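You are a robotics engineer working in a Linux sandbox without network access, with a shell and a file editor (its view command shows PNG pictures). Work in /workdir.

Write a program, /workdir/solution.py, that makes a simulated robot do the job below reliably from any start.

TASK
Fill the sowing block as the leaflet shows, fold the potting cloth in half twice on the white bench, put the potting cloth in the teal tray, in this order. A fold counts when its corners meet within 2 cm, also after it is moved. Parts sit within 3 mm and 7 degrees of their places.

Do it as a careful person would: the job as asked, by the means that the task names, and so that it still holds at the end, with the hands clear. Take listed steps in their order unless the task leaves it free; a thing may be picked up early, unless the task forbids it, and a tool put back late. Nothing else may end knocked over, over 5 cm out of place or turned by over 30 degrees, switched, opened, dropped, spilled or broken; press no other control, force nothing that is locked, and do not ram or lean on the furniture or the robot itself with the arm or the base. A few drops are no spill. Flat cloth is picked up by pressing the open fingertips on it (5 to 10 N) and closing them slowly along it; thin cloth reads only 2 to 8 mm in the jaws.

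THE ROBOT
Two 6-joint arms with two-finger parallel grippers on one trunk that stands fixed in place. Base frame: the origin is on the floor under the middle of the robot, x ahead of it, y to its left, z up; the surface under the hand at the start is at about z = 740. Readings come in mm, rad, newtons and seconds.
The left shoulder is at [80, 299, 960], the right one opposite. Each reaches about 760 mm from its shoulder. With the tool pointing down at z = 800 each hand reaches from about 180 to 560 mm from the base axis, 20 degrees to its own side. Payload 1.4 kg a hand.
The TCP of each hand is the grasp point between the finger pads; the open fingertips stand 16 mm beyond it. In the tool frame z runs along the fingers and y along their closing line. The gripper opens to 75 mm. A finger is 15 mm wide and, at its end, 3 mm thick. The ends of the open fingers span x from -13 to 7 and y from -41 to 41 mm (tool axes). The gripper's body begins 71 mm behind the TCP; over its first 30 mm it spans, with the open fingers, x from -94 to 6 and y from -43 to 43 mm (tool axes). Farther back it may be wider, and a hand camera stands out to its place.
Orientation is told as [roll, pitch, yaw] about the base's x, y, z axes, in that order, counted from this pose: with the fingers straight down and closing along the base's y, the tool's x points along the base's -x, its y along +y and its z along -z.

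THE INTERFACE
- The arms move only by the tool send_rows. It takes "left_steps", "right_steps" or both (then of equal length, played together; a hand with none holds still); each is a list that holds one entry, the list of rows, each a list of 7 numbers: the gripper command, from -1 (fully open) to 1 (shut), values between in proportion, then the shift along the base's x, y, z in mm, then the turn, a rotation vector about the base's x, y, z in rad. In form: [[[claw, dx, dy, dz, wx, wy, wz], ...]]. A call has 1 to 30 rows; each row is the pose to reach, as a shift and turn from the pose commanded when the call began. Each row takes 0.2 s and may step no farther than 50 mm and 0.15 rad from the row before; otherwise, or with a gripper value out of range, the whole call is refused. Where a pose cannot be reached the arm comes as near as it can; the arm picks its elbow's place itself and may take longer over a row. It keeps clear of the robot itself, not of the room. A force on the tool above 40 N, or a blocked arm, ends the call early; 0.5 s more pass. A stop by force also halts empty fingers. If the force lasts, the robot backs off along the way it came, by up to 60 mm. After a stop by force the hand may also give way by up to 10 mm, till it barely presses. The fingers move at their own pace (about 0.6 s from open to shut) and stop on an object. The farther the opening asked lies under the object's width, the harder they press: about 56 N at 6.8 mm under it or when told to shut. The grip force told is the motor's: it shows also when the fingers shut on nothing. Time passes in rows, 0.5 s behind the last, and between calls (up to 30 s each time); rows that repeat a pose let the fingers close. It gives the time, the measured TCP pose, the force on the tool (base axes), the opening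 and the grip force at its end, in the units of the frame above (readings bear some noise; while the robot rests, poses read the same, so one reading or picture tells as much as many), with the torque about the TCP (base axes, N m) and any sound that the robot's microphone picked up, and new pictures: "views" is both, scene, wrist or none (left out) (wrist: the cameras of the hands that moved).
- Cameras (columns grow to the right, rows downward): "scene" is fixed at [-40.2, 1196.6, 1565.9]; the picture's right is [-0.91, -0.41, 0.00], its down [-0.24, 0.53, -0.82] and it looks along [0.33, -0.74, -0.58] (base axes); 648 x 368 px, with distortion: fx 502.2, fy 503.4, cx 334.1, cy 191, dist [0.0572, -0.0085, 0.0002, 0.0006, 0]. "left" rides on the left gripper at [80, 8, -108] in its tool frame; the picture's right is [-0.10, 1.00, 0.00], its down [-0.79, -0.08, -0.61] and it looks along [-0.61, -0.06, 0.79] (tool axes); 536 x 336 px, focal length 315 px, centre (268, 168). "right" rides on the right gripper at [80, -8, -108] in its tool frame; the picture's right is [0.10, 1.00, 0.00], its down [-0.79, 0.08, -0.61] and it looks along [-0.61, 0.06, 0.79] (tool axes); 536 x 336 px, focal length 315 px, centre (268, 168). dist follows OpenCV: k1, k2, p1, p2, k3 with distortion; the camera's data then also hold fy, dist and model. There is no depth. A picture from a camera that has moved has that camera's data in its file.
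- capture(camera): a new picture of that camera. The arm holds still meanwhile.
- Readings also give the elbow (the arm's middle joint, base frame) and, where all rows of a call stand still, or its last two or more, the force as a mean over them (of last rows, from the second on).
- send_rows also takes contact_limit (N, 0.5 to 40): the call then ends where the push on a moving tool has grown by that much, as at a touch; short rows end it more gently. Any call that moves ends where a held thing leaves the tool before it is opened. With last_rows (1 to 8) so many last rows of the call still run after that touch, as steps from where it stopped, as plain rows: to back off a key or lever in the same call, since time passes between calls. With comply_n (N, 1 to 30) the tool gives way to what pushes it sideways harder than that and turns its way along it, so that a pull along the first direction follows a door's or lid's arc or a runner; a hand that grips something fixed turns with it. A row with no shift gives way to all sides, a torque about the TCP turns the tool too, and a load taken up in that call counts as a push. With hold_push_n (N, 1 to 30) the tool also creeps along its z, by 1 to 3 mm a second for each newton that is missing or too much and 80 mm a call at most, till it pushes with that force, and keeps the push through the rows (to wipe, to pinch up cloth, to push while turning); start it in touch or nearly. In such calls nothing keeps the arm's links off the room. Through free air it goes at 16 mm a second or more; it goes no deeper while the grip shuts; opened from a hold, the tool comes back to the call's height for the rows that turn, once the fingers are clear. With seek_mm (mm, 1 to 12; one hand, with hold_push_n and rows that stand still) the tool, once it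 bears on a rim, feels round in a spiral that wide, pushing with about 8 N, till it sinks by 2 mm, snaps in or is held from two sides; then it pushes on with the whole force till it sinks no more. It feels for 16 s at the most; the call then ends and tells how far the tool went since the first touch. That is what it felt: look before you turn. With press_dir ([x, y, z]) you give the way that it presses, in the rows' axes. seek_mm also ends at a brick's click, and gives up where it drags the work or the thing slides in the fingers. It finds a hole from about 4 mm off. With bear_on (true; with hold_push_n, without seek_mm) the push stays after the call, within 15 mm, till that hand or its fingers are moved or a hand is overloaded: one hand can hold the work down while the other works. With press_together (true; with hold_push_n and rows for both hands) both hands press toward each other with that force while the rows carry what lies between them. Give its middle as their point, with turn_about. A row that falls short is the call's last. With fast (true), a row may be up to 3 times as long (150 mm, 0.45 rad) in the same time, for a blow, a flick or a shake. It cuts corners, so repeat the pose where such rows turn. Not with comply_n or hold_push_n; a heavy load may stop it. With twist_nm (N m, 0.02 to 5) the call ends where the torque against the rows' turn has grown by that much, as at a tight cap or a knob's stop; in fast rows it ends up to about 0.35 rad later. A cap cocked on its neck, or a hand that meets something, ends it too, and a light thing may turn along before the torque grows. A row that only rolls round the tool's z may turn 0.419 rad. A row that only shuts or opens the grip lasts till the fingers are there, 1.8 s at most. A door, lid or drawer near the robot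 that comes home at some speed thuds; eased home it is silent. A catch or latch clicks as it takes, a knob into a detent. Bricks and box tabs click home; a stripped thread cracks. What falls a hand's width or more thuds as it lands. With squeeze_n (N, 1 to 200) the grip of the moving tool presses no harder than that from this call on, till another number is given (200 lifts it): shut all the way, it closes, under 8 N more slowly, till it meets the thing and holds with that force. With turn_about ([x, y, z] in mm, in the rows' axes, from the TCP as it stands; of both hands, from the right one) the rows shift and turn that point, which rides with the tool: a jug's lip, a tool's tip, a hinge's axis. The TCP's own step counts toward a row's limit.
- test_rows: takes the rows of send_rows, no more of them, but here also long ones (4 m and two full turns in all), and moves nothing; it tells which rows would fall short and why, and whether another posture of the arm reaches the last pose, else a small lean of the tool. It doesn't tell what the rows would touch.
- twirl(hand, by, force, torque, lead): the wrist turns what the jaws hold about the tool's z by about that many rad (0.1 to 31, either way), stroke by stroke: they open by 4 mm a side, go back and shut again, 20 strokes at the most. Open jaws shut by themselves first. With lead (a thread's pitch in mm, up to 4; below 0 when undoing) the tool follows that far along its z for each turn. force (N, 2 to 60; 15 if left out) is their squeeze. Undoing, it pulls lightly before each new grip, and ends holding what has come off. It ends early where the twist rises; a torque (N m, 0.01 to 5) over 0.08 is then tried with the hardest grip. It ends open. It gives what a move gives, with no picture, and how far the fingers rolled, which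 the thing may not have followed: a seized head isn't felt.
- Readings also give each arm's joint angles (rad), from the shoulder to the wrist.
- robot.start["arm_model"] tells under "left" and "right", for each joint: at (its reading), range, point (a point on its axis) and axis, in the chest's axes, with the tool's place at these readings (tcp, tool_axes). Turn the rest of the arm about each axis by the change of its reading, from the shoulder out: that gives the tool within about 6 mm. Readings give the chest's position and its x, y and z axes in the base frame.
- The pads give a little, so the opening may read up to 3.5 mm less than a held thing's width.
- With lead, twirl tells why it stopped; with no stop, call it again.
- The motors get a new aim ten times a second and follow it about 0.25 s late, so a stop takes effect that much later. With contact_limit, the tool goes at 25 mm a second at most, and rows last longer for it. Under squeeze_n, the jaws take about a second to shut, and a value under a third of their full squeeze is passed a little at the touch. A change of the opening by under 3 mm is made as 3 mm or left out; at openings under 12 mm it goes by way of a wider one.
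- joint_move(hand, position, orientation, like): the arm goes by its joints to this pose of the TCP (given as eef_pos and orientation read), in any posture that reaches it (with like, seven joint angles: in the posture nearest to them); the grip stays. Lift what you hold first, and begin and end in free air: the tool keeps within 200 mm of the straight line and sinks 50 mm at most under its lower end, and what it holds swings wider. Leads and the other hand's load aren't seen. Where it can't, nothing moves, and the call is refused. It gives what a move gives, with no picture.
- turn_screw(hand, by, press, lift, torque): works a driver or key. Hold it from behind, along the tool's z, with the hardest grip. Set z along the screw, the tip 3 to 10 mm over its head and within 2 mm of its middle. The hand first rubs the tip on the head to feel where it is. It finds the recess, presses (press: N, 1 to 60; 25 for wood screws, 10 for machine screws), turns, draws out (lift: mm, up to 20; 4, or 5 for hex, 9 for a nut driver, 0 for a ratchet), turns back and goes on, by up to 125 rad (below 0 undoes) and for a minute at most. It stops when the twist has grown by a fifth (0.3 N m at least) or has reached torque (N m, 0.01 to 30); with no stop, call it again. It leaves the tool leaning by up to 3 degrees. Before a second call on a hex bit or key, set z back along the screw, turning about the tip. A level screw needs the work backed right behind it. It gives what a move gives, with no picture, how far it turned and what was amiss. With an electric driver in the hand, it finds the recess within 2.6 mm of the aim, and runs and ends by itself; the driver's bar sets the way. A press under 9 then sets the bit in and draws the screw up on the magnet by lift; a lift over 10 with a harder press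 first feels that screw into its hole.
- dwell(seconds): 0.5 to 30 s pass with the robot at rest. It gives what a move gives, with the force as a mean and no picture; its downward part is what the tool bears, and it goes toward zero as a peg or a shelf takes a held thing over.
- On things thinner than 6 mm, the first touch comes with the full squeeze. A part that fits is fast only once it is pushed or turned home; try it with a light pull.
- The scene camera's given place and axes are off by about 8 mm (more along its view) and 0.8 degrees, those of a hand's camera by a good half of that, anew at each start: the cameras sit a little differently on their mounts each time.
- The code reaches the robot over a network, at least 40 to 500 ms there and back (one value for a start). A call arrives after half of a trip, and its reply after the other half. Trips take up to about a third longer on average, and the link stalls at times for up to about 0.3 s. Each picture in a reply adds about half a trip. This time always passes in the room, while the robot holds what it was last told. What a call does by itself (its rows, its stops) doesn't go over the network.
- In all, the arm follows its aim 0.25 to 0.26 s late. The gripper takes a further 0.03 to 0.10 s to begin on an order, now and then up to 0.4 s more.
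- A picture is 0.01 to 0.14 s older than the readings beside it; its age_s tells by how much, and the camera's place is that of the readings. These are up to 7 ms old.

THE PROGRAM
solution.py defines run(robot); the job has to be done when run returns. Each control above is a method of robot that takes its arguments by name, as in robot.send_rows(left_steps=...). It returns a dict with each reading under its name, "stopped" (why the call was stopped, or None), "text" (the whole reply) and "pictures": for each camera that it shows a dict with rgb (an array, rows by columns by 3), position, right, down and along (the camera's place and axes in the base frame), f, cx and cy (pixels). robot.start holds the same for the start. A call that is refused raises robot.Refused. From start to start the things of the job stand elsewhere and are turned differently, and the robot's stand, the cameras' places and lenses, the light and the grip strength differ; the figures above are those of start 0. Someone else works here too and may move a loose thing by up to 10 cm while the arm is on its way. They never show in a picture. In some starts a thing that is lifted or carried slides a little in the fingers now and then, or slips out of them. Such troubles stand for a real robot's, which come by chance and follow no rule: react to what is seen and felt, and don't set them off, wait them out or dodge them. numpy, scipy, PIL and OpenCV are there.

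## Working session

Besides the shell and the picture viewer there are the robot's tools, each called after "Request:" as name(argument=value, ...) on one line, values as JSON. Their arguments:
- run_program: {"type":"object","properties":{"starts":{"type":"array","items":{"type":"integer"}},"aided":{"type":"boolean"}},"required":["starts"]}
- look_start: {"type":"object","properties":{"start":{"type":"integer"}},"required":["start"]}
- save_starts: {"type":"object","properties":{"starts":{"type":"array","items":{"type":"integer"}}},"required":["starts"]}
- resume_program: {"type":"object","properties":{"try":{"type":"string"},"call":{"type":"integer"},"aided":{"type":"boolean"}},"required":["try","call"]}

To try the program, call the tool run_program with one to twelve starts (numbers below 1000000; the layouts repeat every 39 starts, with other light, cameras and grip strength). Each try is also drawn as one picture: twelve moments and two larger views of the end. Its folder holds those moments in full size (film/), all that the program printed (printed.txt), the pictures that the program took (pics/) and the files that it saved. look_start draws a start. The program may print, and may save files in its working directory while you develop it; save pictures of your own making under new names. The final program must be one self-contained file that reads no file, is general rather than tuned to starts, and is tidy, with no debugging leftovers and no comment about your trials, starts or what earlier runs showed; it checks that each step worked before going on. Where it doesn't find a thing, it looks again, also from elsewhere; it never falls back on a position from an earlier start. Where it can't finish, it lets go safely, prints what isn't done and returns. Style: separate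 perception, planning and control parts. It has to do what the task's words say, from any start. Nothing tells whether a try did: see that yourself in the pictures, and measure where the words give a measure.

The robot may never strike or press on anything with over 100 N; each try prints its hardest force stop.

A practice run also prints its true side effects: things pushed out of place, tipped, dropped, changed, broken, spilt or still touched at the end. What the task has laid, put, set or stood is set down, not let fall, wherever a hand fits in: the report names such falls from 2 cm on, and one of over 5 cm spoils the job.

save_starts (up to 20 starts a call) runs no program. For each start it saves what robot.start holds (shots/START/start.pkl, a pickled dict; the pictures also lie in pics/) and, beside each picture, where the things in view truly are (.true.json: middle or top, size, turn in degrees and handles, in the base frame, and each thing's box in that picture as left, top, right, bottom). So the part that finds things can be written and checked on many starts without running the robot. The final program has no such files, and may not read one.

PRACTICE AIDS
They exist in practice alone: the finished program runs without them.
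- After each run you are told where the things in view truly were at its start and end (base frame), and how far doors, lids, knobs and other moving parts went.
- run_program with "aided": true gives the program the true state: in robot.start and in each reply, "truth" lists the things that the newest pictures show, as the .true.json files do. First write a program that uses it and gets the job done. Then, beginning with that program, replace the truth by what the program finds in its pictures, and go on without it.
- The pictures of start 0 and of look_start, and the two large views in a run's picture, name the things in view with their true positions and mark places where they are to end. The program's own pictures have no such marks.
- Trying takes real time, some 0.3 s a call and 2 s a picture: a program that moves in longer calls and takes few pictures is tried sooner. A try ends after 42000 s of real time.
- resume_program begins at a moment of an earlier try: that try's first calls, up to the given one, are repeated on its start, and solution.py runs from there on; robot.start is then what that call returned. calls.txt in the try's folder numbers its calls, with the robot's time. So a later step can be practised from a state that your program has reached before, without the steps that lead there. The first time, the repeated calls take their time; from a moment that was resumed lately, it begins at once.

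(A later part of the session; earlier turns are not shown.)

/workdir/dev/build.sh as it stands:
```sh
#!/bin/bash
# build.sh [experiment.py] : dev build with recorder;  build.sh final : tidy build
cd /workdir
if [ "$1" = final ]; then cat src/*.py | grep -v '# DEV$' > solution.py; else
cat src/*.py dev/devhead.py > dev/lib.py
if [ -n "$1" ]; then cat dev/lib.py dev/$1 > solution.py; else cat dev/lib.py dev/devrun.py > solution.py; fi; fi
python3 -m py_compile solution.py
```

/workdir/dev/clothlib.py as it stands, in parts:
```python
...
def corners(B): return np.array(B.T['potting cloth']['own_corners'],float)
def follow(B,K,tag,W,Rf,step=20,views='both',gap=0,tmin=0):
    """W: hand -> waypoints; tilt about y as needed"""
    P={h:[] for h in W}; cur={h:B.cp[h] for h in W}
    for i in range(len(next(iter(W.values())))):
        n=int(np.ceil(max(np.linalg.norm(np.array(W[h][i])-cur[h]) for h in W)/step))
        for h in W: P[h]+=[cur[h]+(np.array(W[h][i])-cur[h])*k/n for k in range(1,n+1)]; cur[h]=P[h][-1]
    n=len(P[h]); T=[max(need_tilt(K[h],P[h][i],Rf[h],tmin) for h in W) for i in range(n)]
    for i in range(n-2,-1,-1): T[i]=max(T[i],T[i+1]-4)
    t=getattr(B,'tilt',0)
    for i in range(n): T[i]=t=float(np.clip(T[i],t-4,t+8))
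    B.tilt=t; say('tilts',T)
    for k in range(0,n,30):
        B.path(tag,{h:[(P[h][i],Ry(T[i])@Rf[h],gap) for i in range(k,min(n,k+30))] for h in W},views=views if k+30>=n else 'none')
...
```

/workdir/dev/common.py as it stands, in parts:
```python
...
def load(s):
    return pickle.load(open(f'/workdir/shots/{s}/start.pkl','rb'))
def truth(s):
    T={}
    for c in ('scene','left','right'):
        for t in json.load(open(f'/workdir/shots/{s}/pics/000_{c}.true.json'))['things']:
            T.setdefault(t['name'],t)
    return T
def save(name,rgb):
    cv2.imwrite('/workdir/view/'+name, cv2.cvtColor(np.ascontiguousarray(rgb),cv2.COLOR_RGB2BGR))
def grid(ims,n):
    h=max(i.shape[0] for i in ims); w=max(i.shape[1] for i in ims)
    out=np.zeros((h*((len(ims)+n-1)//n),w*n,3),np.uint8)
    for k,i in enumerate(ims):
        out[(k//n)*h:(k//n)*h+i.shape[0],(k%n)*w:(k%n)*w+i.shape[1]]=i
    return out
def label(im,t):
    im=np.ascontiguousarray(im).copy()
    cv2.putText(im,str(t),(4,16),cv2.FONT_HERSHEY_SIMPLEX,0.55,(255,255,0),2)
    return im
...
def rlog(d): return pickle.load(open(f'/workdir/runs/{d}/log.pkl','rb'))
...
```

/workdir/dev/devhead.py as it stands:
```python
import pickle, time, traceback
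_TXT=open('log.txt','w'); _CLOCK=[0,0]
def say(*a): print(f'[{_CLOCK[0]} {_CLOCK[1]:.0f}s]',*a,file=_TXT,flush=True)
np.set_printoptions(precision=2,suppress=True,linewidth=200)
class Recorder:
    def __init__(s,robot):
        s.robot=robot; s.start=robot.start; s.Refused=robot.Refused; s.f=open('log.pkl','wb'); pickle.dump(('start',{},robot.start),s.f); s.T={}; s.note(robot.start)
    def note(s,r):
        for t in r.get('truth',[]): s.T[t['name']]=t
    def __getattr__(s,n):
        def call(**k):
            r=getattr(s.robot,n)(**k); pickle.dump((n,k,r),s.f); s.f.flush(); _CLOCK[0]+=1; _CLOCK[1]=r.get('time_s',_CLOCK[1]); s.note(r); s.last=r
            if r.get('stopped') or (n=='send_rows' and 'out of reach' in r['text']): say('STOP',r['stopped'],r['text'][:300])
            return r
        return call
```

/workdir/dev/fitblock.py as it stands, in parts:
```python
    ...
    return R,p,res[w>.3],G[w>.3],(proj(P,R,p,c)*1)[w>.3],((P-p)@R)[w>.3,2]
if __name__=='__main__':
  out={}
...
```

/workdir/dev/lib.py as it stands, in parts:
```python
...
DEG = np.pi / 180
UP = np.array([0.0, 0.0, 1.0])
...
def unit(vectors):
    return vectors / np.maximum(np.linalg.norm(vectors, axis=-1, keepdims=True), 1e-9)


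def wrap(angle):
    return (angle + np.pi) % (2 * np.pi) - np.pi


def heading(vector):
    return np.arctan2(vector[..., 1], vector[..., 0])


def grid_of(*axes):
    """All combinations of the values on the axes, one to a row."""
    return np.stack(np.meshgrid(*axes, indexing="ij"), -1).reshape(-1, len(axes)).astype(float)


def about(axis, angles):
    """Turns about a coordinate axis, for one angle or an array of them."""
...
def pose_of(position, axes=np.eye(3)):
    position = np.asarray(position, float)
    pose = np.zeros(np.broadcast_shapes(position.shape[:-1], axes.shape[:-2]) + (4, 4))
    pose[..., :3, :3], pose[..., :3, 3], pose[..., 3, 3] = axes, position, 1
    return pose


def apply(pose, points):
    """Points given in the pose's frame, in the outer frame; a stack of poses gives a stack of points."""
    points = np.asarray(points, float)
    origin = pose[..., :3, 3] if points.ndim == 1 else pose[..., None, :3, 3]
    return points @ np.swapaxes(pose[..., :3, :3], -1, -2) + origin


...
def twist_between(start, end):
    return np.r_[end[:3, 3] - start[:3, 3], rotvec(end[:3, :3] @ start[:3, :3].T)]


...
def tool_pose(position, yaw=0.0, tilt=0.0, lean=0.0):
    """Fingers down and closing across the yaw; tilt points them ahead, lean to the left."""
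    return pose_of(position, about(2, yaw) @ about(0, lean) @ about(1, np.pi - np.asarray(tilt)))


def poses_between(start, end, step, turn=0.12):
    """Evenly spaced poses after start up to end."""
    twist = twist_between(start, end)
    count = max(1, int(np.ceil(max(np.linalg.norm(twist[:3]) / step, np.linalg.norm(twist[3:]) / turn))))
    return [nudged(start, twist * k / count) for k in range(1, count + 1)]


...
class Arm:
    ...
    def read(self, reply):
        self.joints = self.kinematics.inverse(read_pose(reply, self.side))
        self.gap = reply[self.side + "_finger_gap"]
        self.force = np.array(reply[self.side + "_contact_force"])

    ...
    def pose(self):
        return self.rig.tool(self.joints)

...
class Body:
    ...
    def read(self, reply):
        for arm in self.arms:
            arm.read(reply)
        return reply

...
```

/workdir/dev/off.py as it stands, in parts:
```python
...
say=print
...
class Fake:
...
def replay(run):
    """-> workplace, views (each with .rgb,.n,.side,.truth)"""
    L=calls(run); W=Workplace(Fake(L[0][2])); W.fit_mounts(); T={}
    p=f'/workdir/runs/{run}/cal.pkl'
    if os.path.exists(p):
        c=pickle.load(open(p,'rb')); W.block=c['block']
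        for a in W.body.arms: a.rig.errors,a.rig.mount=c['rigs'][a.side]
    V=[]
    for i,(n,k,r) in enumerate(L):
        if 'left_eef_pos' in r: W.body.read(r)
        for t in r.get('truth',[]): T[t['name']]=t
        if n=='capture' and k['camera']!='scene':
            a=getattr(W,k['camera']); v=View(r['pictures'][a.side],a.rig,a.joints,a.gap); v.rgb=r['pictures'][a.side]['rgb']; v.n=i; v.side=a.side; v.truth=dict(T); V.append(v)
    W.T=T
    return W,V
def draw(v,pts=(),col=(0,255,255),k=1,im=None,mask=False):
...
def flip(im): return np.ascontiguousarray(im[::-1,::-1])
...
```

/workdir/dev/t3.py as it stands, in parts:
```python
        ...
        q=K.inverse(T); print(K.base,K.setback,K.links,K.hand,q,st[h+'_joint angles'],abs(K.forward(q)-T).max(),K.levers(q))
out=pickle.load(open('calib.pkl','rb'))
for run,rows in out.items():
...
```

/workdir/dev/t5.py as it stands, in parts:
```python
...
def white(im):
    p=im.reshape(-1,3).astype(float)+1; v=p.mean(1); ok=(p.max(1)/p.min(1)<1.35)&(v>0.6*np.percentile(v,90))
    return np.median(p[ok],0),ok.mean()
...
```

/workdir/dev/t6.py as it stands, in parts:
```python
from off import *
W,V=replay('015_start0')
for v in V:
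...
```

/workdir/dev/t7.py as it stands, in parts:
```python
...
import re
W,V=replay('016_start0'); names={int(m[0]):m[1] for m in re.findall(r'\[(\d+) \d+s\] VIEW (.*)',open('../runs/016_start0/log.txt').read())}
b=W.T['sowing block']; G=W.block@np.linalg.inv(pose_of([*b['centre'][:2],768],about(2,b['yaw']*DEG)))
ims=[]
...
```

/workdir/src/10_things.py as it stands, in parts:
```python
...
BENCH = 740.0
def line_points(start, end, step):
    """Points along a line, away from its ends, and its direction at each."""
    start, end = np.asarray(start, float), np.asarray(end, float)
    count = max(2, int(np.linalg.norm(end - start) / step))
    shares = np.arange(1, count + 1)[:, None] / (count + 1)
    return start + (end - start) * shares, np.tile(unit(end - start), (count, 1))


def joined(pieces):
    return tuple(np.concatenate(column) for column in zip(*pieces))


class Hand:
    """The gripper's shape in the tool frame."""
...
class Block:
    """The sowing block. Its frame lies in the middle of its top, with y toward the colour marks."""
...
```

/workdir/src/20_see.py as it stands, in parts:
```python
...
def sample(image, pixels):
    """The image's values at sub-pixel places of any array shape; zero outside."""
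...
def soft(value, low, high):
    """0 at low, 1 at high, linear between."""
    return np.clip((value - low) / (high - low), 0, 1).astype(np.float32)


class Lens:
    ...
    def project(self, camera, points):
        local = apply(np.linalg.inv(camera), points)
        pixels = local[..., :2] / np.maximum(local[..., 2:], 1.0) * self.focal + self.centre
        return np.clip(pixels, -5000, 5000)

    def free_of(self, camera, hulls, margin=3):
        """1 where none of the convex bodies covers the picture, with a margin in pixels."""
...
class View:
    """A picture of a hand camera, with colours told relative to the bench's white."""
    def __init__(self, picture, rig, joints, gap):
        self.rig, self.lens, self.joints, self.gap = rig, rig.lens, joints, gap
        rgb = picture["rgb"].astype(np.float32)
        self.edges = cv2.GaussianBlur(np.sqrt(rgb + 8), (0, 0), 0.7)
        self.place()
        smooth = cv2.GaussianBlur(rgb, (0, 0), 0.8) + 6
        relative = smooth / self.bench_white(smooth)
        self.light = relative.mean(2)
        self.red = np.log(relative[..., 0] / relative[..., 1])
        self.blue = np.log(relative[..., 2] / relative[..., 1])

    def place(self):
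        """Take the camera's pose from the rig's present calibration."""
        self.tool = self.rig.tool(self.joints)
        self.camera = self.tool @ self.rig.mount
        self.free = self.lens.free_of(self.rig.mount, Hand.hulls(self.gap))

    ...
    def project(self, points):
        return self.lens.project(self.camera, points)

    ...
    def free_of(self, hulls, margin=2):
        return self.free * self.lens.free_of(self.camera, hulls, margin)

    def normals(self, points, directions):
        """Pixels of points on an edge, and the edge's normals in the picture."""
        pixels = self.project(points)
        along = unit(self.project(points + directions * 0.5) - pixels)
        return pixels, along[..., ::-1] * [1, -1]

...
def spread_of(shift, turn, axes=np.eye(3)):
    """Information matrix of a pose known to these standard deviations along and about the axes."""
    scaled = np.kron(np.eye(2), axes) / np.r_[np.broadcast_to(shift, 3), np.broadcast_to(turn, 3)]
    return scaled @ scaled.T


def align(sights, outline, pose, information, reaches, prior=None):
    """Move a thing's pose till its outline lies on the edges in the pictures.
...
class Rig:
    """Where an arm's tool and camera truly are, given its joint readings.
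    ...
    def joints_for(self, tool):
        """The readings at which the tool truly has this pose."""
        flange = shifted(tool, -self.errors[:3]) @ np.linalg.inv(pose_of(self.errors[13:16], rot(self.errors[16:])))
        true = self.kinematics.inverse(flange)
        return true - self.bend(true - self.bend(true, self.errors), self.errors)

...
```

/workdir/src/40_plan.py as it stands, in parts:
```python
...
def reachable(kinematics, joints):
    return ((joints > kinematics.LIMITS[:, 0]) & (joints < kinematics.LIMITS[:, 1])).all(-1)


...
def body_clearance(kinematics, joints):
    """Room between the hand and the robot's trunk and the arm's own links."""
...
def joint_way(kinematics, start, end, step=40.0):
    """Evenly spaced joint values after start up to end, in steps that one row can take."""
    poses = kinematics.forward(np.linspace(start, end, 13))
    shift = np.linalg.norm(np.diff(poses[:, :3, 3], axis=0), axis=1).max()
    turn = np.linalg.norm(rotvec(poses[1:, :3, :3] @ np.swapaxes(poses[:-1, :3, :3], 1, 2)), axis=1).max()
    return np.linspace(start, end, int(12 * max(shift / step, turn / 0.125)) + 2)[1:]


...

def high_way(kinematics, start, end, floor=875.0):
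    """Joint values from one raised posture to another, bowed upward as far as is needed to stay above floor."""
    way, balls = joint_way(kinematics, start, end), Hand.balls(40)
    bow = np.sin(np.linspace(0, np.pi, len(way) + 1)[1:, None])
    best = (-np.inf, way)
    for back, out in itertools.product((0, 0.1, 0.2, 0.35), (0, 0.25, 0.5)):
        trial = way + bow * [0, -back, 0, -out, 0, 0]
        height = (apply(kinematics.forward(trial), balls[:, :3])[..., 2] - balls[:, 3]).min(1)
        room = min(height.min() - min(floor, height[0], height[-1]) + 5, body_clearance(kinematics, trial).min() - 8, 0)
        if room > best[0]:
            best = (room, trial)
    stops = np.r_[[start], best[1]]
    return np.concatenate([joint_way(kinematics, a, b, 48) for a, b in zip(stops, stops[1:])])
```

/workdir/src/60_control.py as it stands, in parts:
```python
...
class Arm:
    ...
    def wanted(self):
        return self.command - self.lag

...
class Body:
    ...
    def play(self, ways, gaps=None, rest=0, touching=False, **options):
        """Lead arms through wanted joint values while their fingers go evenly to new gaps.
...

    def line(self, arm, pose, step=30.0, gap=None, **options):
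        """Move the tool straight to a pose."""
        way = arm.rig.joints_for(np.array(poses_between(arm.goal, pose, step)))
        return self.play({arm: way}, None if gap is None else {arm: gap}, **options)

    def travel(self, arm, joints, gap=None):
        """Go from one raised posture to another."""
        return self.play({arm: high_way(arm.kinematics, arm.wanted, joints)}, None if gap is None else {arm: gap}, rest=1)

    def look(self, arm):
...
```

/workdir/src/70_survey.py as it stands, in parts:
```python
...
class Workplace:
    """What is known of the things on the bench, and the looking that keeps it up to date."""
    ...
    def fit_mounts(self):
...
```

View /workdir/view/a.png

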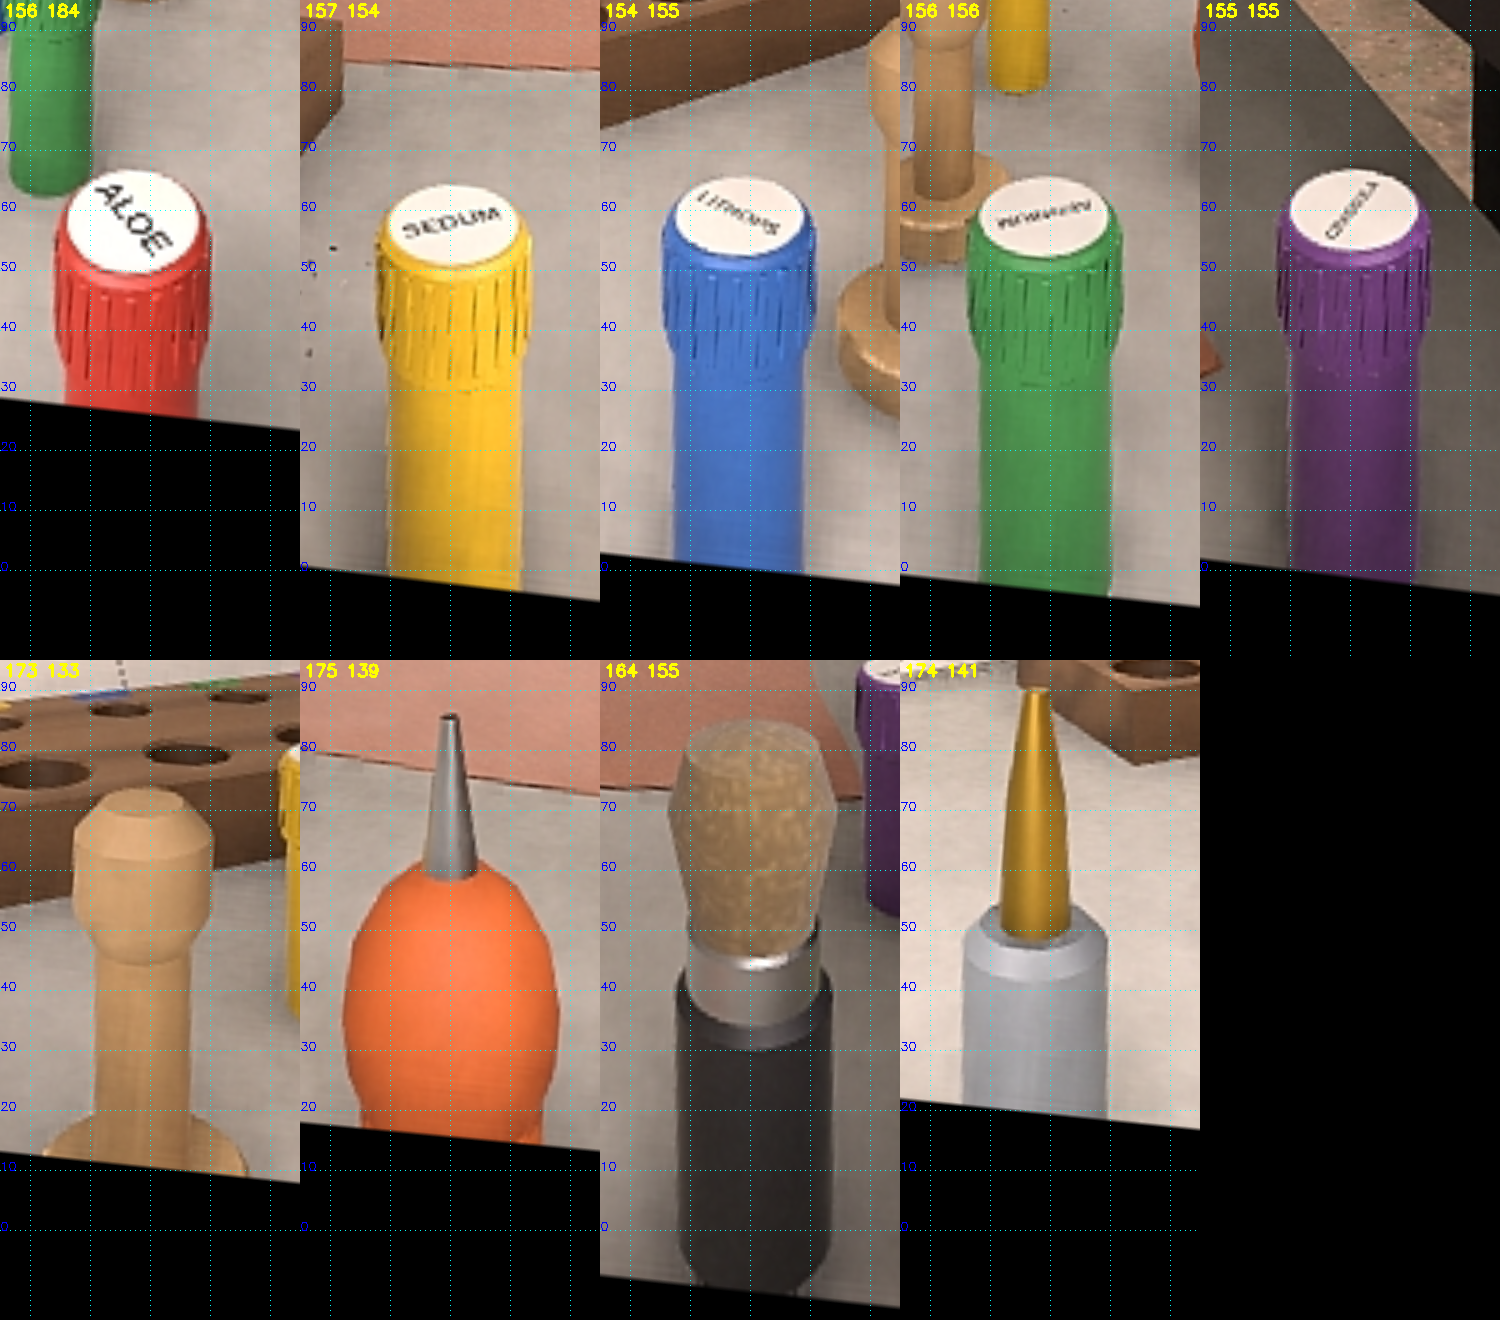

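```bash
cd /workdir/dev
cat > ../src/12_parts.py <<'EOF'


class Part:
    """A turned part. Its frame lies in the middle of its foot, with z along its axis.

    The profile lists height, radius and the material from there on, from the foot's rim up to the top.
    """

    def __init__(self, name, hole, profile):
        self.name, self.hole = name, hole
        self.profile = np.array([(0, 0)] + [row[:2] for row in profile] + [(profile[-1][0], 0)], float)
        self.materials = [profile[0][2]] + [row[2] for row in profile]
        self.height, self.width = self.profile[-1, 0], 2 * self.profile[:, 1].max()
        self.normals = unit(np.diff(self.profile, axis=0)[:, ::-1] * [-1, 1])

    def radius(self, z):
        return np.interp(z, self.profile[1:-1, 0], self.profile[1:-1, 1], left=0, right=0)

    def hides(self, points, eye):
        """Whether the part's own body lies between points on it and the eye."""
        ray = points[:, None] + unit(eye - points)[:, None] * np.geomspace(1.5, 70, 14)[:, None]
        return (np.hypot(ray[..., 0], ray[..., 1]) < self.radius(ray[..., 2]) - 0.25).any(1)

    def outline(self, eye):
        """The silhouette and the lines between materials, seen from a point: points and directions."""
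        distance, bearing, pieces = np.hypot(eye[0], eye[1]), heading(eye), []
        for (z0, r0), (z1, r1), (up, out) in zip(self.profile, self.profile[1:], self.normals):
            cosine = (out * r0 - up * (eye[2] - z0)) / (out * distance + 1e-9)
            if abs(cosine) < 1 and z1 - z0 > 3.5:
                for turn in about(2, bearing + np.arccos(cosine) * np.array([1, -1])):
                    pieces.append(line_points(turn @ [r0, 0, z0], turn @ [r1, 0, z1], 2))
        for k, (z, r) in enumerate(self.profile[1:-1]):
            turns = about(2, bearing + np.linspace(0, 2 * np.pi, int(2.5 * r) + 2, endpoint=False))
            points = turns @ [r, 0, z]
            below, above = (((eye - points) * (turns @ [out, 0, up])).sum(1) > 0 for up, out in self.normals[k:k + 2])
            shown = below | above if self.materials[k] != self.materials[k + 1] else below != above
            pieces.append((points[shown], turns[shown][..., 1]))
        points, directions = joined(pieces)
        shown = ~self.hides(points, eye)
        return points[shown], directions[shown]

    def hull(self, pose):
        turns = about(2, np.arange(8) * np.pi / 4)
        return apply(pose, np.concatenate([turns @ [1.08 * r, 0, z] for z, r in self.profile]))


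def seed_tube(colour, hole):
    return Part(colour + " seed tube", hole, [(0, 11, colour), (39, 11, colour), (39.1, 12.3, colour), (56, 12.3, colour),
                                              (58, 10.6, "label")])


# In the leaflet's order. Holes 0 to 4 lie by the colour marks, 5 to 9 in the other row, both from the red end.
PARTS = [
    seed_tube("blue", 2), seed_tube("yellow", 1), seed_tube("red", 0), seed_tube("purple", 4), seed_tube("green", 3),
    Part("dust blower", 6, [(0, 15, "rubber"), (19, 15, "rubber"), (28, 17.3, "rubber"), (37, 18, "rubber"), (46, 16.5, "rubber"),
                            (55, 11.5, "rubber"), (60, 4.5, "steel"), (85, 1.5, "steel")]),
    Part("soil tamper", 5, [(0, 18, "beech"), (8, 18, "beech"), (12, 8, "beech"), (47, 8, "beech"), (54, 11.5, "beech"),
                            (65, 11.5, "beech"), (71, 7, "beech")]),
    Part("seedling dibber", 9, [(0, 12, "grey"), (48, 12, "grey"), (52, 9, "grey"), (52.1, 6, "brass"), (70, 5, "brass"),
                                (88, 2, "brass")]),
    Part("dropper bottle", 8, [(0, 14.5, "milky"), (44, 14.5, "milky"), (52, 8, "milky"), (62, 8, "milky"), (63, 4, "milky"),
                               (80, 1.5, "milky")]),
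    Part("leaf brush", 7, [(0, 13, "black"), (39, 13, "black"), (42, 11, "steel"), (52, 11, "bristle"), (70, 14, "bristle"),
                           (80, 11, "bristle"), (83, 5, "bristle")]),
]
EOF
cat > fitprof.py <<'EOF'
from off import *
SETS=[]
for run in ('015_start0','016_start0'):
    W,V=replay(run); b=W.T['sowing block']; G=W.block@np.linalg.inv(pose_of([*b['centre'][:2],768],about(2,b['yaw']*DEG)))
    SETS.append(([v for v in V if v.side=='left'],{p.name:pose_of(apply(G,[*W.T[p.name]['centre'][:2],740])) for p in PARTS}))
out=pickle.load(open('calib.pkl','rb'))
from common import rlog
for run,rows in out.items():
    L=rlog(run); W=Workplace(Fake(L[0][4])); W.fit_mounts(); T={}
    for l in L:
        for t in l[4]['truth']: T[t['name']]=t
    V=[]
    for l,x in zip([l for l in L if l[0][0]=='v'],rows):
        W.body.read(l[4]); v=View(l[4]['pictures']['left'],W.left.rig,W.left.joints,W.left.gap); v.camera=pose_of(x['p'],x['R']); v.rgb=l[4]['pictures']['left']['rgb']; V.append(v)
    SETS.append((V,{p.name:pose_of([*T[p.name]['centre'][:2],740]) for p in PARTS}))
def instances(part):
    for V,P in SETS:
        for v in V:
            T=P[part.name]; d=np.linalg.norm(v.camera[:3,3]-T[:3,3])
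            if d>330: continue
            others=[q.hull(P[q.name]) for q in PARTS if q is not part and np.linalg.norm(v.camera[:3,3]-P[q.name][:3,3])<d]
            m=v.free_of(others)
            if (sample(m,v.project(part.hull(T)))>.5).mean()<.7: continue
            f=align([(v,m)],part.outline,T,spread_of(2,.1*DEG),(5,3,2,1.5)); yield v,m,f,d
if __name__=='__main__':
    ims=[]
    for part in [PARTS[1]]+PARTS[5:]:
        I=sorted(instances(part),key=lambda i:i[3]+250*unit(i[0].camera[:3,3]-i[2].pose[:3,3])[2]); print(part.name,len(I),np.median([i[2].support for i in I]))
        I=[i for i in I if sample(i[1],i[0].project(i[2].pose[None,:3,3]))[0]>.5 and i[0].project(i[2].pose[:3,3])[1]>25]
        for v,m,f,d in I[:2]:
            p=f.pose[:3,3]; e=v.camera[:3,3]-p; w=unit(e-[0,0,40]); r=unit(np.cross(UP,w)); u=np.cross(w,r)
            A,Z=np.meshgrid(np.arange(-24,24,1/5),np.arange(52,-48,-1/5)); c=p+[0,0,40]; im=sample(v.rgb,v.project(c+A[...,None]*r+Z[...,None]*u))
            P=apply(f.pose,part.outline(apply(np.linalg.inv(f.pose),v.camera[:3,3]))[0]); D=P-v.camera[:3,3]; Q=v.camera[:3,3]+D*(((c-v.camera[:3,3])@w)/(D@w))[:,None]-c
            for q in Q: cv2.circle(im,(int((q@r+24)*5+.5),int((52-q@u)*5+.5)),1,(0,255,255),-1)
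            ims.append(label(im,f'{np.hypot(*e[:2]):.0f} {e[2]:.0f} {f.support:.2f}'))
    save('a.png',grid(ims,6))
EOF
time python3 fitprof.py
```

```text
yellow seed tube 8 0.7537593984962405
dust blower 9 0.9072164948453608
soil tamper 4 0.8579492731209404
seedling dibber 4 0.8532750653003818
dropper bottle 10 0.5296309828279138
leaf brush 3 0.8125
real	0m6.142s
user	0m5.134s
sys	0m1.178s
```

View /workdir/view/a.png

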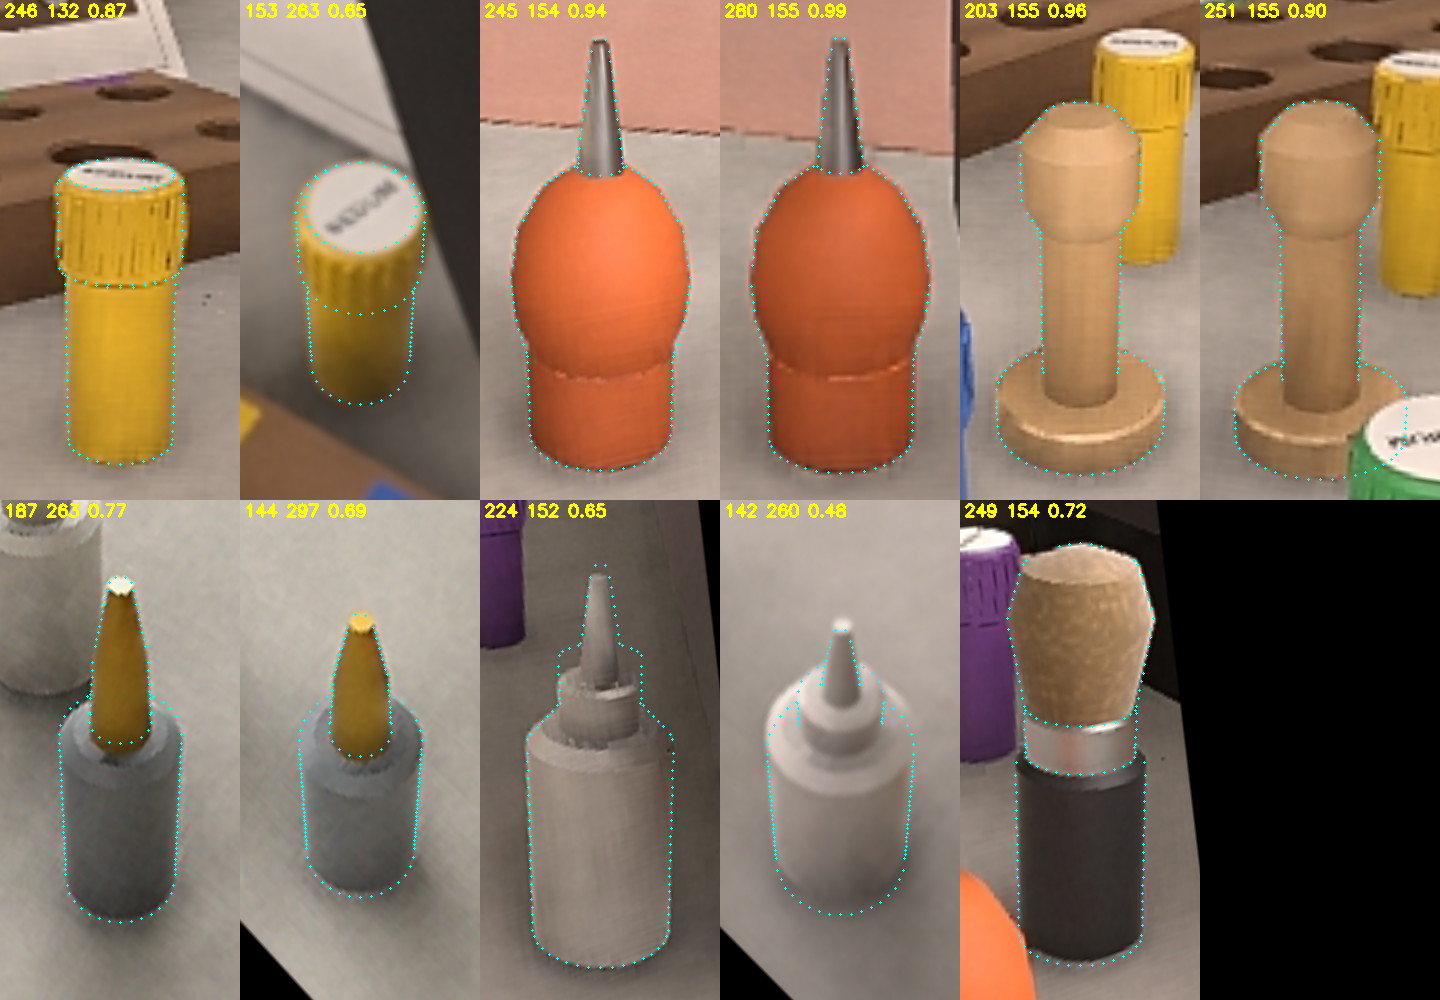

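```bash
cd /workdir/dev; python3 - <<'EOF'
p='../src/12_parts.py'; s=open(p).read()
a=s.index('def seed_tube')
s=s[:a]+'''def seed_tube(colour, hole):
    return Part(colour + " seed tube", hole, 50, [(0, 10, colour), (1, 11, colour), (39, 11, colour), (39.1, 12.5, colour),
                                                  (56, 12.5, colour), (58, 10.6, "label")])


# In the leaflet's order. Holes 0 to 4 lie by the colour marks, 5 to 9 in the other row, both from the red end.
PARTS = [
    seed_tube("blue", 2), seed_tube("yellow", 1), seed_tube("red", 0), seed_tube("purple", 4), seed_tube("green", 3),
    Part("dust blower", 6, 43, [(0, 14, "rubber"), (1, 15, "rubber"), (19, 15, "rubber"), (28, 17.3, "rubber"),
                                (37, 18, "rubber"), (46, 16.5, "rubber"), (55, 11.5, "rubber"), (60, 4.5, "steel"),
                                (85, 1.5, "steel")]),
    Part("soil tamper", 5, 60, [(0, 17, "beech"), (1, 18, "beech"), (8, 18, "beech"), (12, 8, "beech"), (47, 8, "beech"),
                                (54, 11.5, "beech"), (65, 11.5, "beech"), (71, 7, "beech")]),
    Part("seedling dibber", 9, 43, [(0, 11, "grey"), (1, 12, "grey"), (47, 12, "grey"), (50.5, 9, "grey"),
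                                    (50.6, 6, "brass"), (70, 5, "brass"), (88, 2, "brass")]),
    Part("dropper bottle", 8, 42, [(0, 13.5, "milky"), (1, 14.5, "milky"), (42, 14.5, "milky"), (47, 10, "milky"),
                                   (47.1, 8, "milky"), (57, 8, "milky"), (57.1, 4, "milky"), (79, 1.6, "milky")]),
    Part("leaf brush", 7, 43, [(0, 12, "black"), (1, 13, "black"), (39, 13, "black"), (42, 11, "steel"),
                               (52, 11, "bristle"), (70, 14, "bristle"), (80, 11, "bristle"), (83, 5, "bristle")]),
]
'''
s=s.replace('''    The profile lists height, radius and the material from there on, from the foot's rim up to the top.
''','''    It is held at the height grip. The profile lists height, radius and the material from there on, from the foot's
    rim up to the top.
''').replace('''name, hole, profile):
        self.name, self.hole = name, hole''','''name, hole, grip, profile):
        self.name, self.hole, self.grip = name, hole, grip''')
s=s.replace('''
    def radius(self, z):''','''        heights = np.linspace(4, self.height - 4, 10)
        self.bands = np.c_[heights, self.radius(heights)]
        self.band_materials = [self.materials[k - 1] for k in np.searchsorted(self.profile[:, 0], heights)]
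        heights = np.linspace(0, self.height, 16)
        self.discs = np.c_[heights, np.max([self.radius(heights + offset) for offset in (-2, 0, 2)], 0)]

    def radius(self, z):''').replace('''    def hull(self, pose):''','''    def distance(self, points):
        """Distance from points in the part's frame to its body."""
        beyond = np.maximum(np.hypot(points[:, 0], points[:, 1])[:, None] - self.discs[:, 1], 0)
        return np.hypot(beyond, points[:, 2:] - self.discs[:, 0]).min(1)

    def balls(self, pose):
        """Rows of x, y, z and radius that roughly fill the part."""
        rim = about(2, np.arange(6) * np.pi / 3) @ [self.profile[2, 1] - 4, 0, 4]
        return np.c_[apply(pose, np.r_[rim, self.bands[2:, :1] * UP]), np.r_[[4.5] * 6, self.bands[2:, 1]]]

    def hull(self, pose):''')
open(p,'w').write(s)
EOF
cat > t8.py <<'EOF'
from fitprof import *
S={}
for part in PARTS:
    for v,m,f,d in instances(part):
        e=apply(np.linalg.inv(f.pose),v.camera[:3,3])
        for (z,r),mat in zip(part.bands,part.band_materials):
            P=about(2,heading(e)+np.array([-.6,.6]))@[r,0,z]; P=P[~part.hides(P,e)]
            if not len(P): continue
            uv=v.project(apply(f.pose,P)); uv=uv[sample(m,uv)>.9]
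            if len(uv): S.setdefault(mat,[]).append(np.c_[sample(v.red,uv),sample(v.blue,uv),np.log(sample(v.light,uv))])
for m,x in S.items():
    x=np.vstack(x); print(m,len(x),np.percentile(x,[5,50,95],axis=0).T.round(2).tolist())
EOF
python3 t8.py
```

```text
blue 187 [[-0.53, -0.41, -0.2], [0.38, 0.53, 0.57], [-0.86, -0.41, -0.25]]
yellow 128 [[0.16, 0.19, 0.25], [-1.31, -1.15, -0.71], [-0.78, -0.28, -0.02]]
purple 38 [[0.35, 0.4, 0.46], [0.5, 0.58, 0.68], [-1.18, -0.72, -0.48]]
green 131 [[-0.69, -0.46, -0.3], [-0.53, -0.42, -0.28], [-1.13, -0.75, -0.46]]
rubber 90 [[0.58, 0.64, 0.69], [-0.59, -0.5, -0.39], [-1.05, -0.48, -0.12]]
steel 54 [[0.0, 0.05, 0.18], [-0.11, -0.02, 0.01], [-0.59, -0.34, -0.19]]
beech 79 [[0.14, 0.18, 0.21], [-0.33, -0.28, -0.22], [-0.45, -0.2, 0.1]]
grey 24 [[-0.04, -0.03, -0.0], [-0.01, 0.02, 0.06], [-0.93, -0.62, -0.45]]
brass 16 [[0.21, 0.25, 0.33], [-1.07, -0.93, -0.81], [-0.84, -0.66, -0.52]]
milky 189 [[-0.02, 0.01, 0.05], [-0.04, -0.0, 0.06], [-1.2, -0.22, 0.33]]
black 29 [[-0.01, 0.02, 0.05], [-0.01, 0.02, 0.06], [-1.32, -1.18, -1.08]]
bristle 24 [[0.12, 0.14, 0.19], [-0.29, -0.23, -0.17], [-0.65, -0.31, -0.12]]
```

```bash
cd /workdir/src; cat > 25_seeparts.py <<'EOF'


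# ======================================================================================================
# Perception: the parts
# ======================================================================================================

# Logarithms of red to green, of blue to green and of the brightness, each relative to the bench.
COLOURS = {
    "red": (0.95, -0.08, -0.65), "yellow": (0.2, -1.1, -0.33), "blue": (-0.41, 0.52, -0.5), "green": (-0.48, -0.42, -0.75),
    "purple": (0.4, 0.58, -0.8), "rubber": (0.64, -0.5, -0.5), "steel": (0.03, -0.02, -0.35), "beech": (0.18, -0.28, -0.2),
    "grey": (-0.03, 0.03, -0.55), "brass": (0.25, -0.93, -0.6), "milky": (0.01, 0.0, -0.2), "black": (0.02, 0.02, -1.25),
    "bristle": (0.14, -0.23, -0.35),
}


def likeness(view, material):
    """How well each pixel's colour fits a material, from 0 to 1; saturation may differ more than hue."""
    red, blue, light = COLOURS[material]
    strength = np.hypot(red, blue)
    along = ((view.red - red) * red + (view.blue - blue) * blue) / strength / (0.06 + 0.25 * strength)
    across = ((view.red - red) * blue - (view.blue - blue) * red) / strength / (0.06 + 0.1 * strength)
    return np.exp(-0.5 * (along**2 + across**2 + ((np.log(view.light) - light) / 0.45)**2)).astype(np.float32)


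def part_scores(sights, part, poses):
    """For each pose, how well the part's colours and sides would match the pictures, from 0 to 1."""
    feet, axes = poses[:, None, :3, 3], poses[:, None, :3, 2]
    heights, radii = part.bands[:, :1], part.bands[:, 1:]
    total, weight = np.zeros(len(poses)), np.zeros(len(poses))
    for view, usable in sights:
        near = np.flatnonzero(sample(cv2.dilate(usable, np.ones((41, 41))), view.project((feet + axes * 35)[:, 0])))
        centres, ray = feet[near] + axes[near] * heights, view.camera[:3, 3] - feet[near] - axes[near] * 35
        side = unit(np.cross(axes[near], ray))
        front = np.cross(side, axes[near])
        faces = np.stack([view.project(centres + radii * (0.83 * front + way * side)) for way in (0.55, -0.55)])
        rims = np.stack([view.project(centres + radii * way * side) for way in (1, -1)])
        materials = np.array(part.band_materials)
        colour = np.zeros(faces.shape[:-1])
        for material in set(part.band_materials):
            colour[..., materials == material] = sample(likeness(view, material), faces[:, :, materials == material])
        across = unit(rims[0] - rims[1])
        products = np.stack([across[..., 0]**2, 2 * across[..., 0] * across[..., 1], across[..., 1]**2], -1)
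        edge = soft(np.sqrt(np.maximum((sample(view.tensor, rims) * products).sum(-1), 0)), 0.05, 0.4)
        face_seen, rim_seen = sample(usable, faces), sample(usable, rims)
        colour = (colour * face_seen).sum((0, 2)) / (face_seen.sum((0, 2)) + 1)
        edges = (edge * rim_seen).sum(2) / (rim_seen.sum(2) + 0.5)
        share = face_seen.mean((0, 2)) * soft(np.linalg.norm(ray[:, 0], axis=1), 900, 400)
        total[near] += share * np.sqrt(colour * np.sqrt(edges.prod(0)))
        weight[near] += share
    return total / (weight + 0.25)


def peaks(poses, scores, count, apart=15):
    """The best poses that lie apart from each other."""
    scores, best = scores.copy(), []
    middles = apply(poses, [0, 0, 35])
    for _ in range(count):
        k = scores.argmax()
        best.append(poses[k])
        scores[np.linalg.norm(middles - middles[k], axis=1) < apart] = -1
    return best


def standing_poses(middle, span, step):
    offsets = np.arange(-span, span + 0.1, step)
    return pose_of(grid_of(middle[0] + offsets, middle[1] + offsets, [middle[2]]))


def fit_part(sights, part, guesses, information, reaches=(5, 3, 2, 1.5)):
    """Align the best of the guessed poses; gives the fit and a rating of it from 0 to 1."""
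    guess = guesses[part_scores(sights, part, guesses).argmax()]
    fit = align(sights, part.outline, guess, information, reaches)
    return fit, float(np.sqrt(fit.support * part_scores(sights, part, fit.pose[None])[0]))
EOF
python3 - <<'EOF'
p='20_see.py'; s=open(p).read()
s=s.replace('''        self.place()
        smooth =''','''        right, down = (cv2.Sobel(self.edges, -1, *order, scale=1 / 8) for order in ((1, 0), (0, 1)))
        self.tensor = cv2.GaussianBlur(np.dstack([(right * right).sum(2), (right * down).sum(2), (down * down).sum(2)]), (0, 0), 1.2)
        self.place()
        smooth =''')
open(p,'w').write(s)
p='40_plan.py'; s=open(p).read()
s=s.replace('''def high_way(kinematics, start, end, floor=875.0):
    """Joint values from one raised posture to another, bowed upward as far as is needed to stay above floor."""
    way, balls = joint_way(kinematics, start, end), Hand.balls(40)
''','''def high_way(kinematics, start, end, load=(), floor=865.0):
    """Joint values from one raised posture to another, bowed upward to keep the hand and its load above floor."""
    way, balls = joint_way(kinematics, start, end), np.array([*Hand.balls(40), *load])
''').replace("min(floor, height[0], height[-1]) + 5","min(floor, height[0], height[-1]) + 2")
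open(p,'w').write(s)
p='60_control.py'; s=open(p).read()
s=s.replace('''    def travel(self, arm, joints, gap=None):
        """Go from one raised posture to another."""
        return self.play({arm: high_way(arm.kinematics, arm.wanted, joints)}, None if gap is None else {arm: gap}, rest=1)
''','''    def follow(self, arm, poses, step=30.0, gap=None, **options):
        """Move the tool in straight lines through poses."""
        stops = [arm.goal, *poses]
        way = arm.rig.joints_for(np.array([pose for a, b in zip(stops, stops[1:]) for pose in poses_between(a, b, step)]))
        return self.play({arm: way}, None if gap is None else {arm: gap}, **options)

    def travel(self, arm, joints, gap=None, load=()):
        """Go from one raised posture to another."""
        return self.play({arm: high_way(arm.kinematics, arm.wanted, joints, load)}, None if gap is None else {arm: gap}, rest=1)

    def settle(self, arm, pose, point, across=0.6, upright=2.0, tries=8):
        """Correct the arm till a point that rides with the tool is where the pose puts it; tells whether it is."""
        for _ in range(tries):
            miss = apply(arm.pose, point) - apply(pose, point)
            say('   settle',miss,twist_between(pose,arm.pose)[3:]/DEG)  # DEV
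            if np.hypot(*miss[:2]) < across and abs(miss[2]) < upright:
                return True
            if not self.follow(arm, [pose], 3.0, rest=1):
                break
        return False

    def grip(self, arm, gap, force=200):
        """Open or shut the fingers, and tell the gap that they reach."""
        self.play({arm: arm.wanted[None]}, {arm: gap}, rest=1, touching=True, squeeze_n=force)
        return arm.gap
''')
a=s.index('    def line('); b=s.index('    def follow(')
s=s[:a]+s[b:]
open(p,'w').write(s)
EOF
cat > 44_grasps.py <<'EOF'


# ======================================================================================================
# Planning: taking and placing parts
# ======================================================================================================

HOLE_DEPTH = 20.0
CARRY_HEIGHT = 846.0


class Obstacles:
    """The bench, the block and the parts, as the hand must keep clear of them."""

    def __init__(self, block, places):
        self.block, self.places = block, places

    def clearance(self, tools, balls, with_block=True):
        """Least room around balls that ride with each tool pose."""
        centres = apply(tools, balls[:, :3]).reshape(-1, 3)
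        room = np.full(len(centres), 60.0)
        low = np.flatnonzero(centres[:, 2] - np.resize(balls[:, 3], len(centres)) < BENCH + 120)
        centres = centres[low]
        if with_block:
            room[low] = np.minimum(centres[:, 2] - BENCH + 4, Block.distance(apply(np.linalg.inv(self.block), centres)) + 6)
        for part, pose in self.places.items():
            near = np.flatnonzero(np.linalg.norm(centres - apply(pose, [0, 0, 40]), axis=1) < 110)
            distance = part.distance(apply(np.linalg.inv(pose), centres[near]))
            room[low[near]] = np.minimum(room[low[near]], distance)
        room = room.reshape(tools.shape[:-2] + (-1,))
        return np.where(room < 60, room - balls[:, 3], 60).min(-1)


@dataclass
class Access:
    """A way for the hand to a part's place: tool poses from the place up to where the part can be carried."""

    poses: np.ndarray
    gap: float
    room: float
    merit: float


def jaw_gap(part, height):
    """The width of the part where fingers with their TCP at this height touch it."""
    return 2 * part.radius(np.linspace(height - Hand.TIP, height + 35, 30)).max()


def accesses(rig, obstacles, part, place, height, slants, in_hole=False):
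    """The best access to a place for each slant of the part's axis against the fingers, or None where there is none."""
    axis, grip = place[:3, 2], apply(place, [0, 0, height])
    bearing = heading(grip - rig.kinematics.base)
    if axis[2] > 0.95:
        yaws = bearing + np.arange(-130, 131, 10) * DEG
    else:
        yaws = heading(axis) + np.array([0, np.pi])
    table = grid_of(slants, yaws, (0, 0.35, 0.8))
    slant, yaw, backing = table.T
    ahead = about(2, yaw)[..., 0]
    tilt = slant - np.arctan2(ahead @ axis, axis[2])
    straight = HOLE_DEPTH + 6 if in_hole else 8
    rise = CARRY_HEIGHT - part.balls(place)[:, 2].min() + 4
    rises = np.r_[0, straight / 2, np.linspace(straight, rise, 6)]
    backs = np.maximum(rises - straight, 0)[:, None] * backing[:, None, None] * ahead[:, None]
    tools = tool_pose(grip + rises[:, None] * UP - backs, yaw[:, None], tilt[:, None])
    joints = rig.joints_for(tools)
    keep = reachable(rig.kinematics, joints).all(1) & (np.abs(tilt) < 70 * DEG)
    keep[keep] = body_clearance(rig.kinematics, joints[keep]).min(1) > 12
    tools, joints, slant, yaw, backing, tilt = (values[keep] for values in (tools, joints, slant, yaw, backing, tilt))
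    best = [None] * len(slants)
    if not len(tools):
        return best
    carried = tools[..., :3, 3] - grip
    load_room = obstacles.clearance(pose_of(carried[:, 2:]), part.balls(place), with_block=False).min(1)
    comfort = (3 * soft(joints[..., 2].min(1), 0.36, 0.7) - 1.2 * np.abs(wrap(yaw - bearing)) - 1.5 * np.abs(backing - tilt)
               + 2 * soft(np.abs(joints[..., 5]).max(1), 1.93, 1.6) - 10 * soft(grip[0] - 520, 0, 60) * soft(tilt, 0.25, 0))
    for spare, worth in ((18, 0), (11, -2.5)):
        gap = jaw_gap(part, height) + spare
        rooms = np.minimum(obstacles.clearance(tools, Hand.balls(gap)).min(1), load_room + 2)
        merits = np.minimum(rooms, 12) + np.minimum(rooms, 25) / 8 + comfort + worth
        for k, value in enumerate(slants):
            for j in np.flatnonzero((slant == value) & (rooms > 3)):
                if best[k] is None or merits[j] > best[k].merit:
                    best[k] = Access(tools[j], gap, rooms[j], merits[j])
    return best


SLANTS = np.arange(-10, 56, 5) * DEG


def best_transfer(sources, targets):
    """The pair of accesses with the same slant whose worse half is best, or None."""
    pairs = [(a, b) for a, b in zip(sources, targets) if a and b]
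    return max(pairs, key=lambda pair: 2 * min(pair[0].merit, pair[1].merit) + pair[0].merit + pair[1].merit, default=None)


def seat_of(block, part):
    return block @ pose_of(Block.HOLES[part.hole] - HOLE_DEPTH * UP)
EOF
cd ../dev; cat > t9.py <<'EOF'
from off import *
import time
t0=time.time()
for s in range(39):
    T=truth(s); b=T['sowing block']; rig=Rig(load(s),'left'); B=pose_of([*b['centre'][:2],768],about(2,b['yaw']*DEG))
    places={p:pose_of([*T[p.name]['centre'][:2],740]) for p in PARTS if p.name in T}; out=[]
    for p in PARTS:
        if p not in places: continue
        src=places.pop(p); O=Obstacles(B,places)
        A=accesses(rig,O,p,src,p.grip,SLANTS); C=accesses(rig,O,p,seat_of(B,p),p.grip,SLANTS,True); pr=best_transfer(A,C)
        if pr is None: out.append(f"{p.name[:6]}:NONE "+''.join('x' if a else '.' for a in A)+' '+''.join('x' if a else '.' for a in C))
        elif min(pr[0].room,pr[1].room)<7: out.append(f"{p.name[:6]}:{pr[0].room:.0f}/{pr[1].room:.0f}")
        places[p]=seat_of(B,p)
    if out: print(s,out)
print(time.time()-t0)
EOF
python3 t9.py
```

```text
0 ['droppe:NONE .............. xxxxxxxxxxxxxx']
16 ['red se:NONE .............. xxxxxxxxxxxxxx', 'purple:NONE .............. xxxxxxxxxxxxxx']
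22 ['droppe:NONE .............. xxxxxxxxxxxxxx']
24 ['purple:NONE .............. xxxxxxxxxxxxxx']
30 ['green :NONE xxx........... ......xxxxxxxx']
410.6689784526825
```

```bash
cd /workdir/dev; cat > t10.py <<'EOF'
from off import *
W,V=replay('016_start0'); b=W.T['sowing block']; G=W.block@np.linalg.inv(pose_of([*b['centre'][:2],768],about(2,b['yaw']*DEG)))
ims=[]
ys=np.arange(-450,451,3.)
for v in V:
    d=v.camera[:3,2]
    if d[0]<0.12:
        im=draw(v,k=1); im=(255*(im/255.)**.5).astype(np.uint8)
        for (x,z),c in (((160,900),(255,0,0)),((160,840),(0,255,0)),((140,900),(0,255,255)),((140,840),(255,255,0))):
            im=draw(v,apply(G,np.c_[0*ys+x,ys,0*ys+z]),c,im=im)
        ims.append(label(flip(im),f'{v.n} {v.camera[:3,3].round()}'))
print(len(ims)); save('a.png',grid(ims[:6],3))
EOF
python3 t10.py
```

```text
9
```

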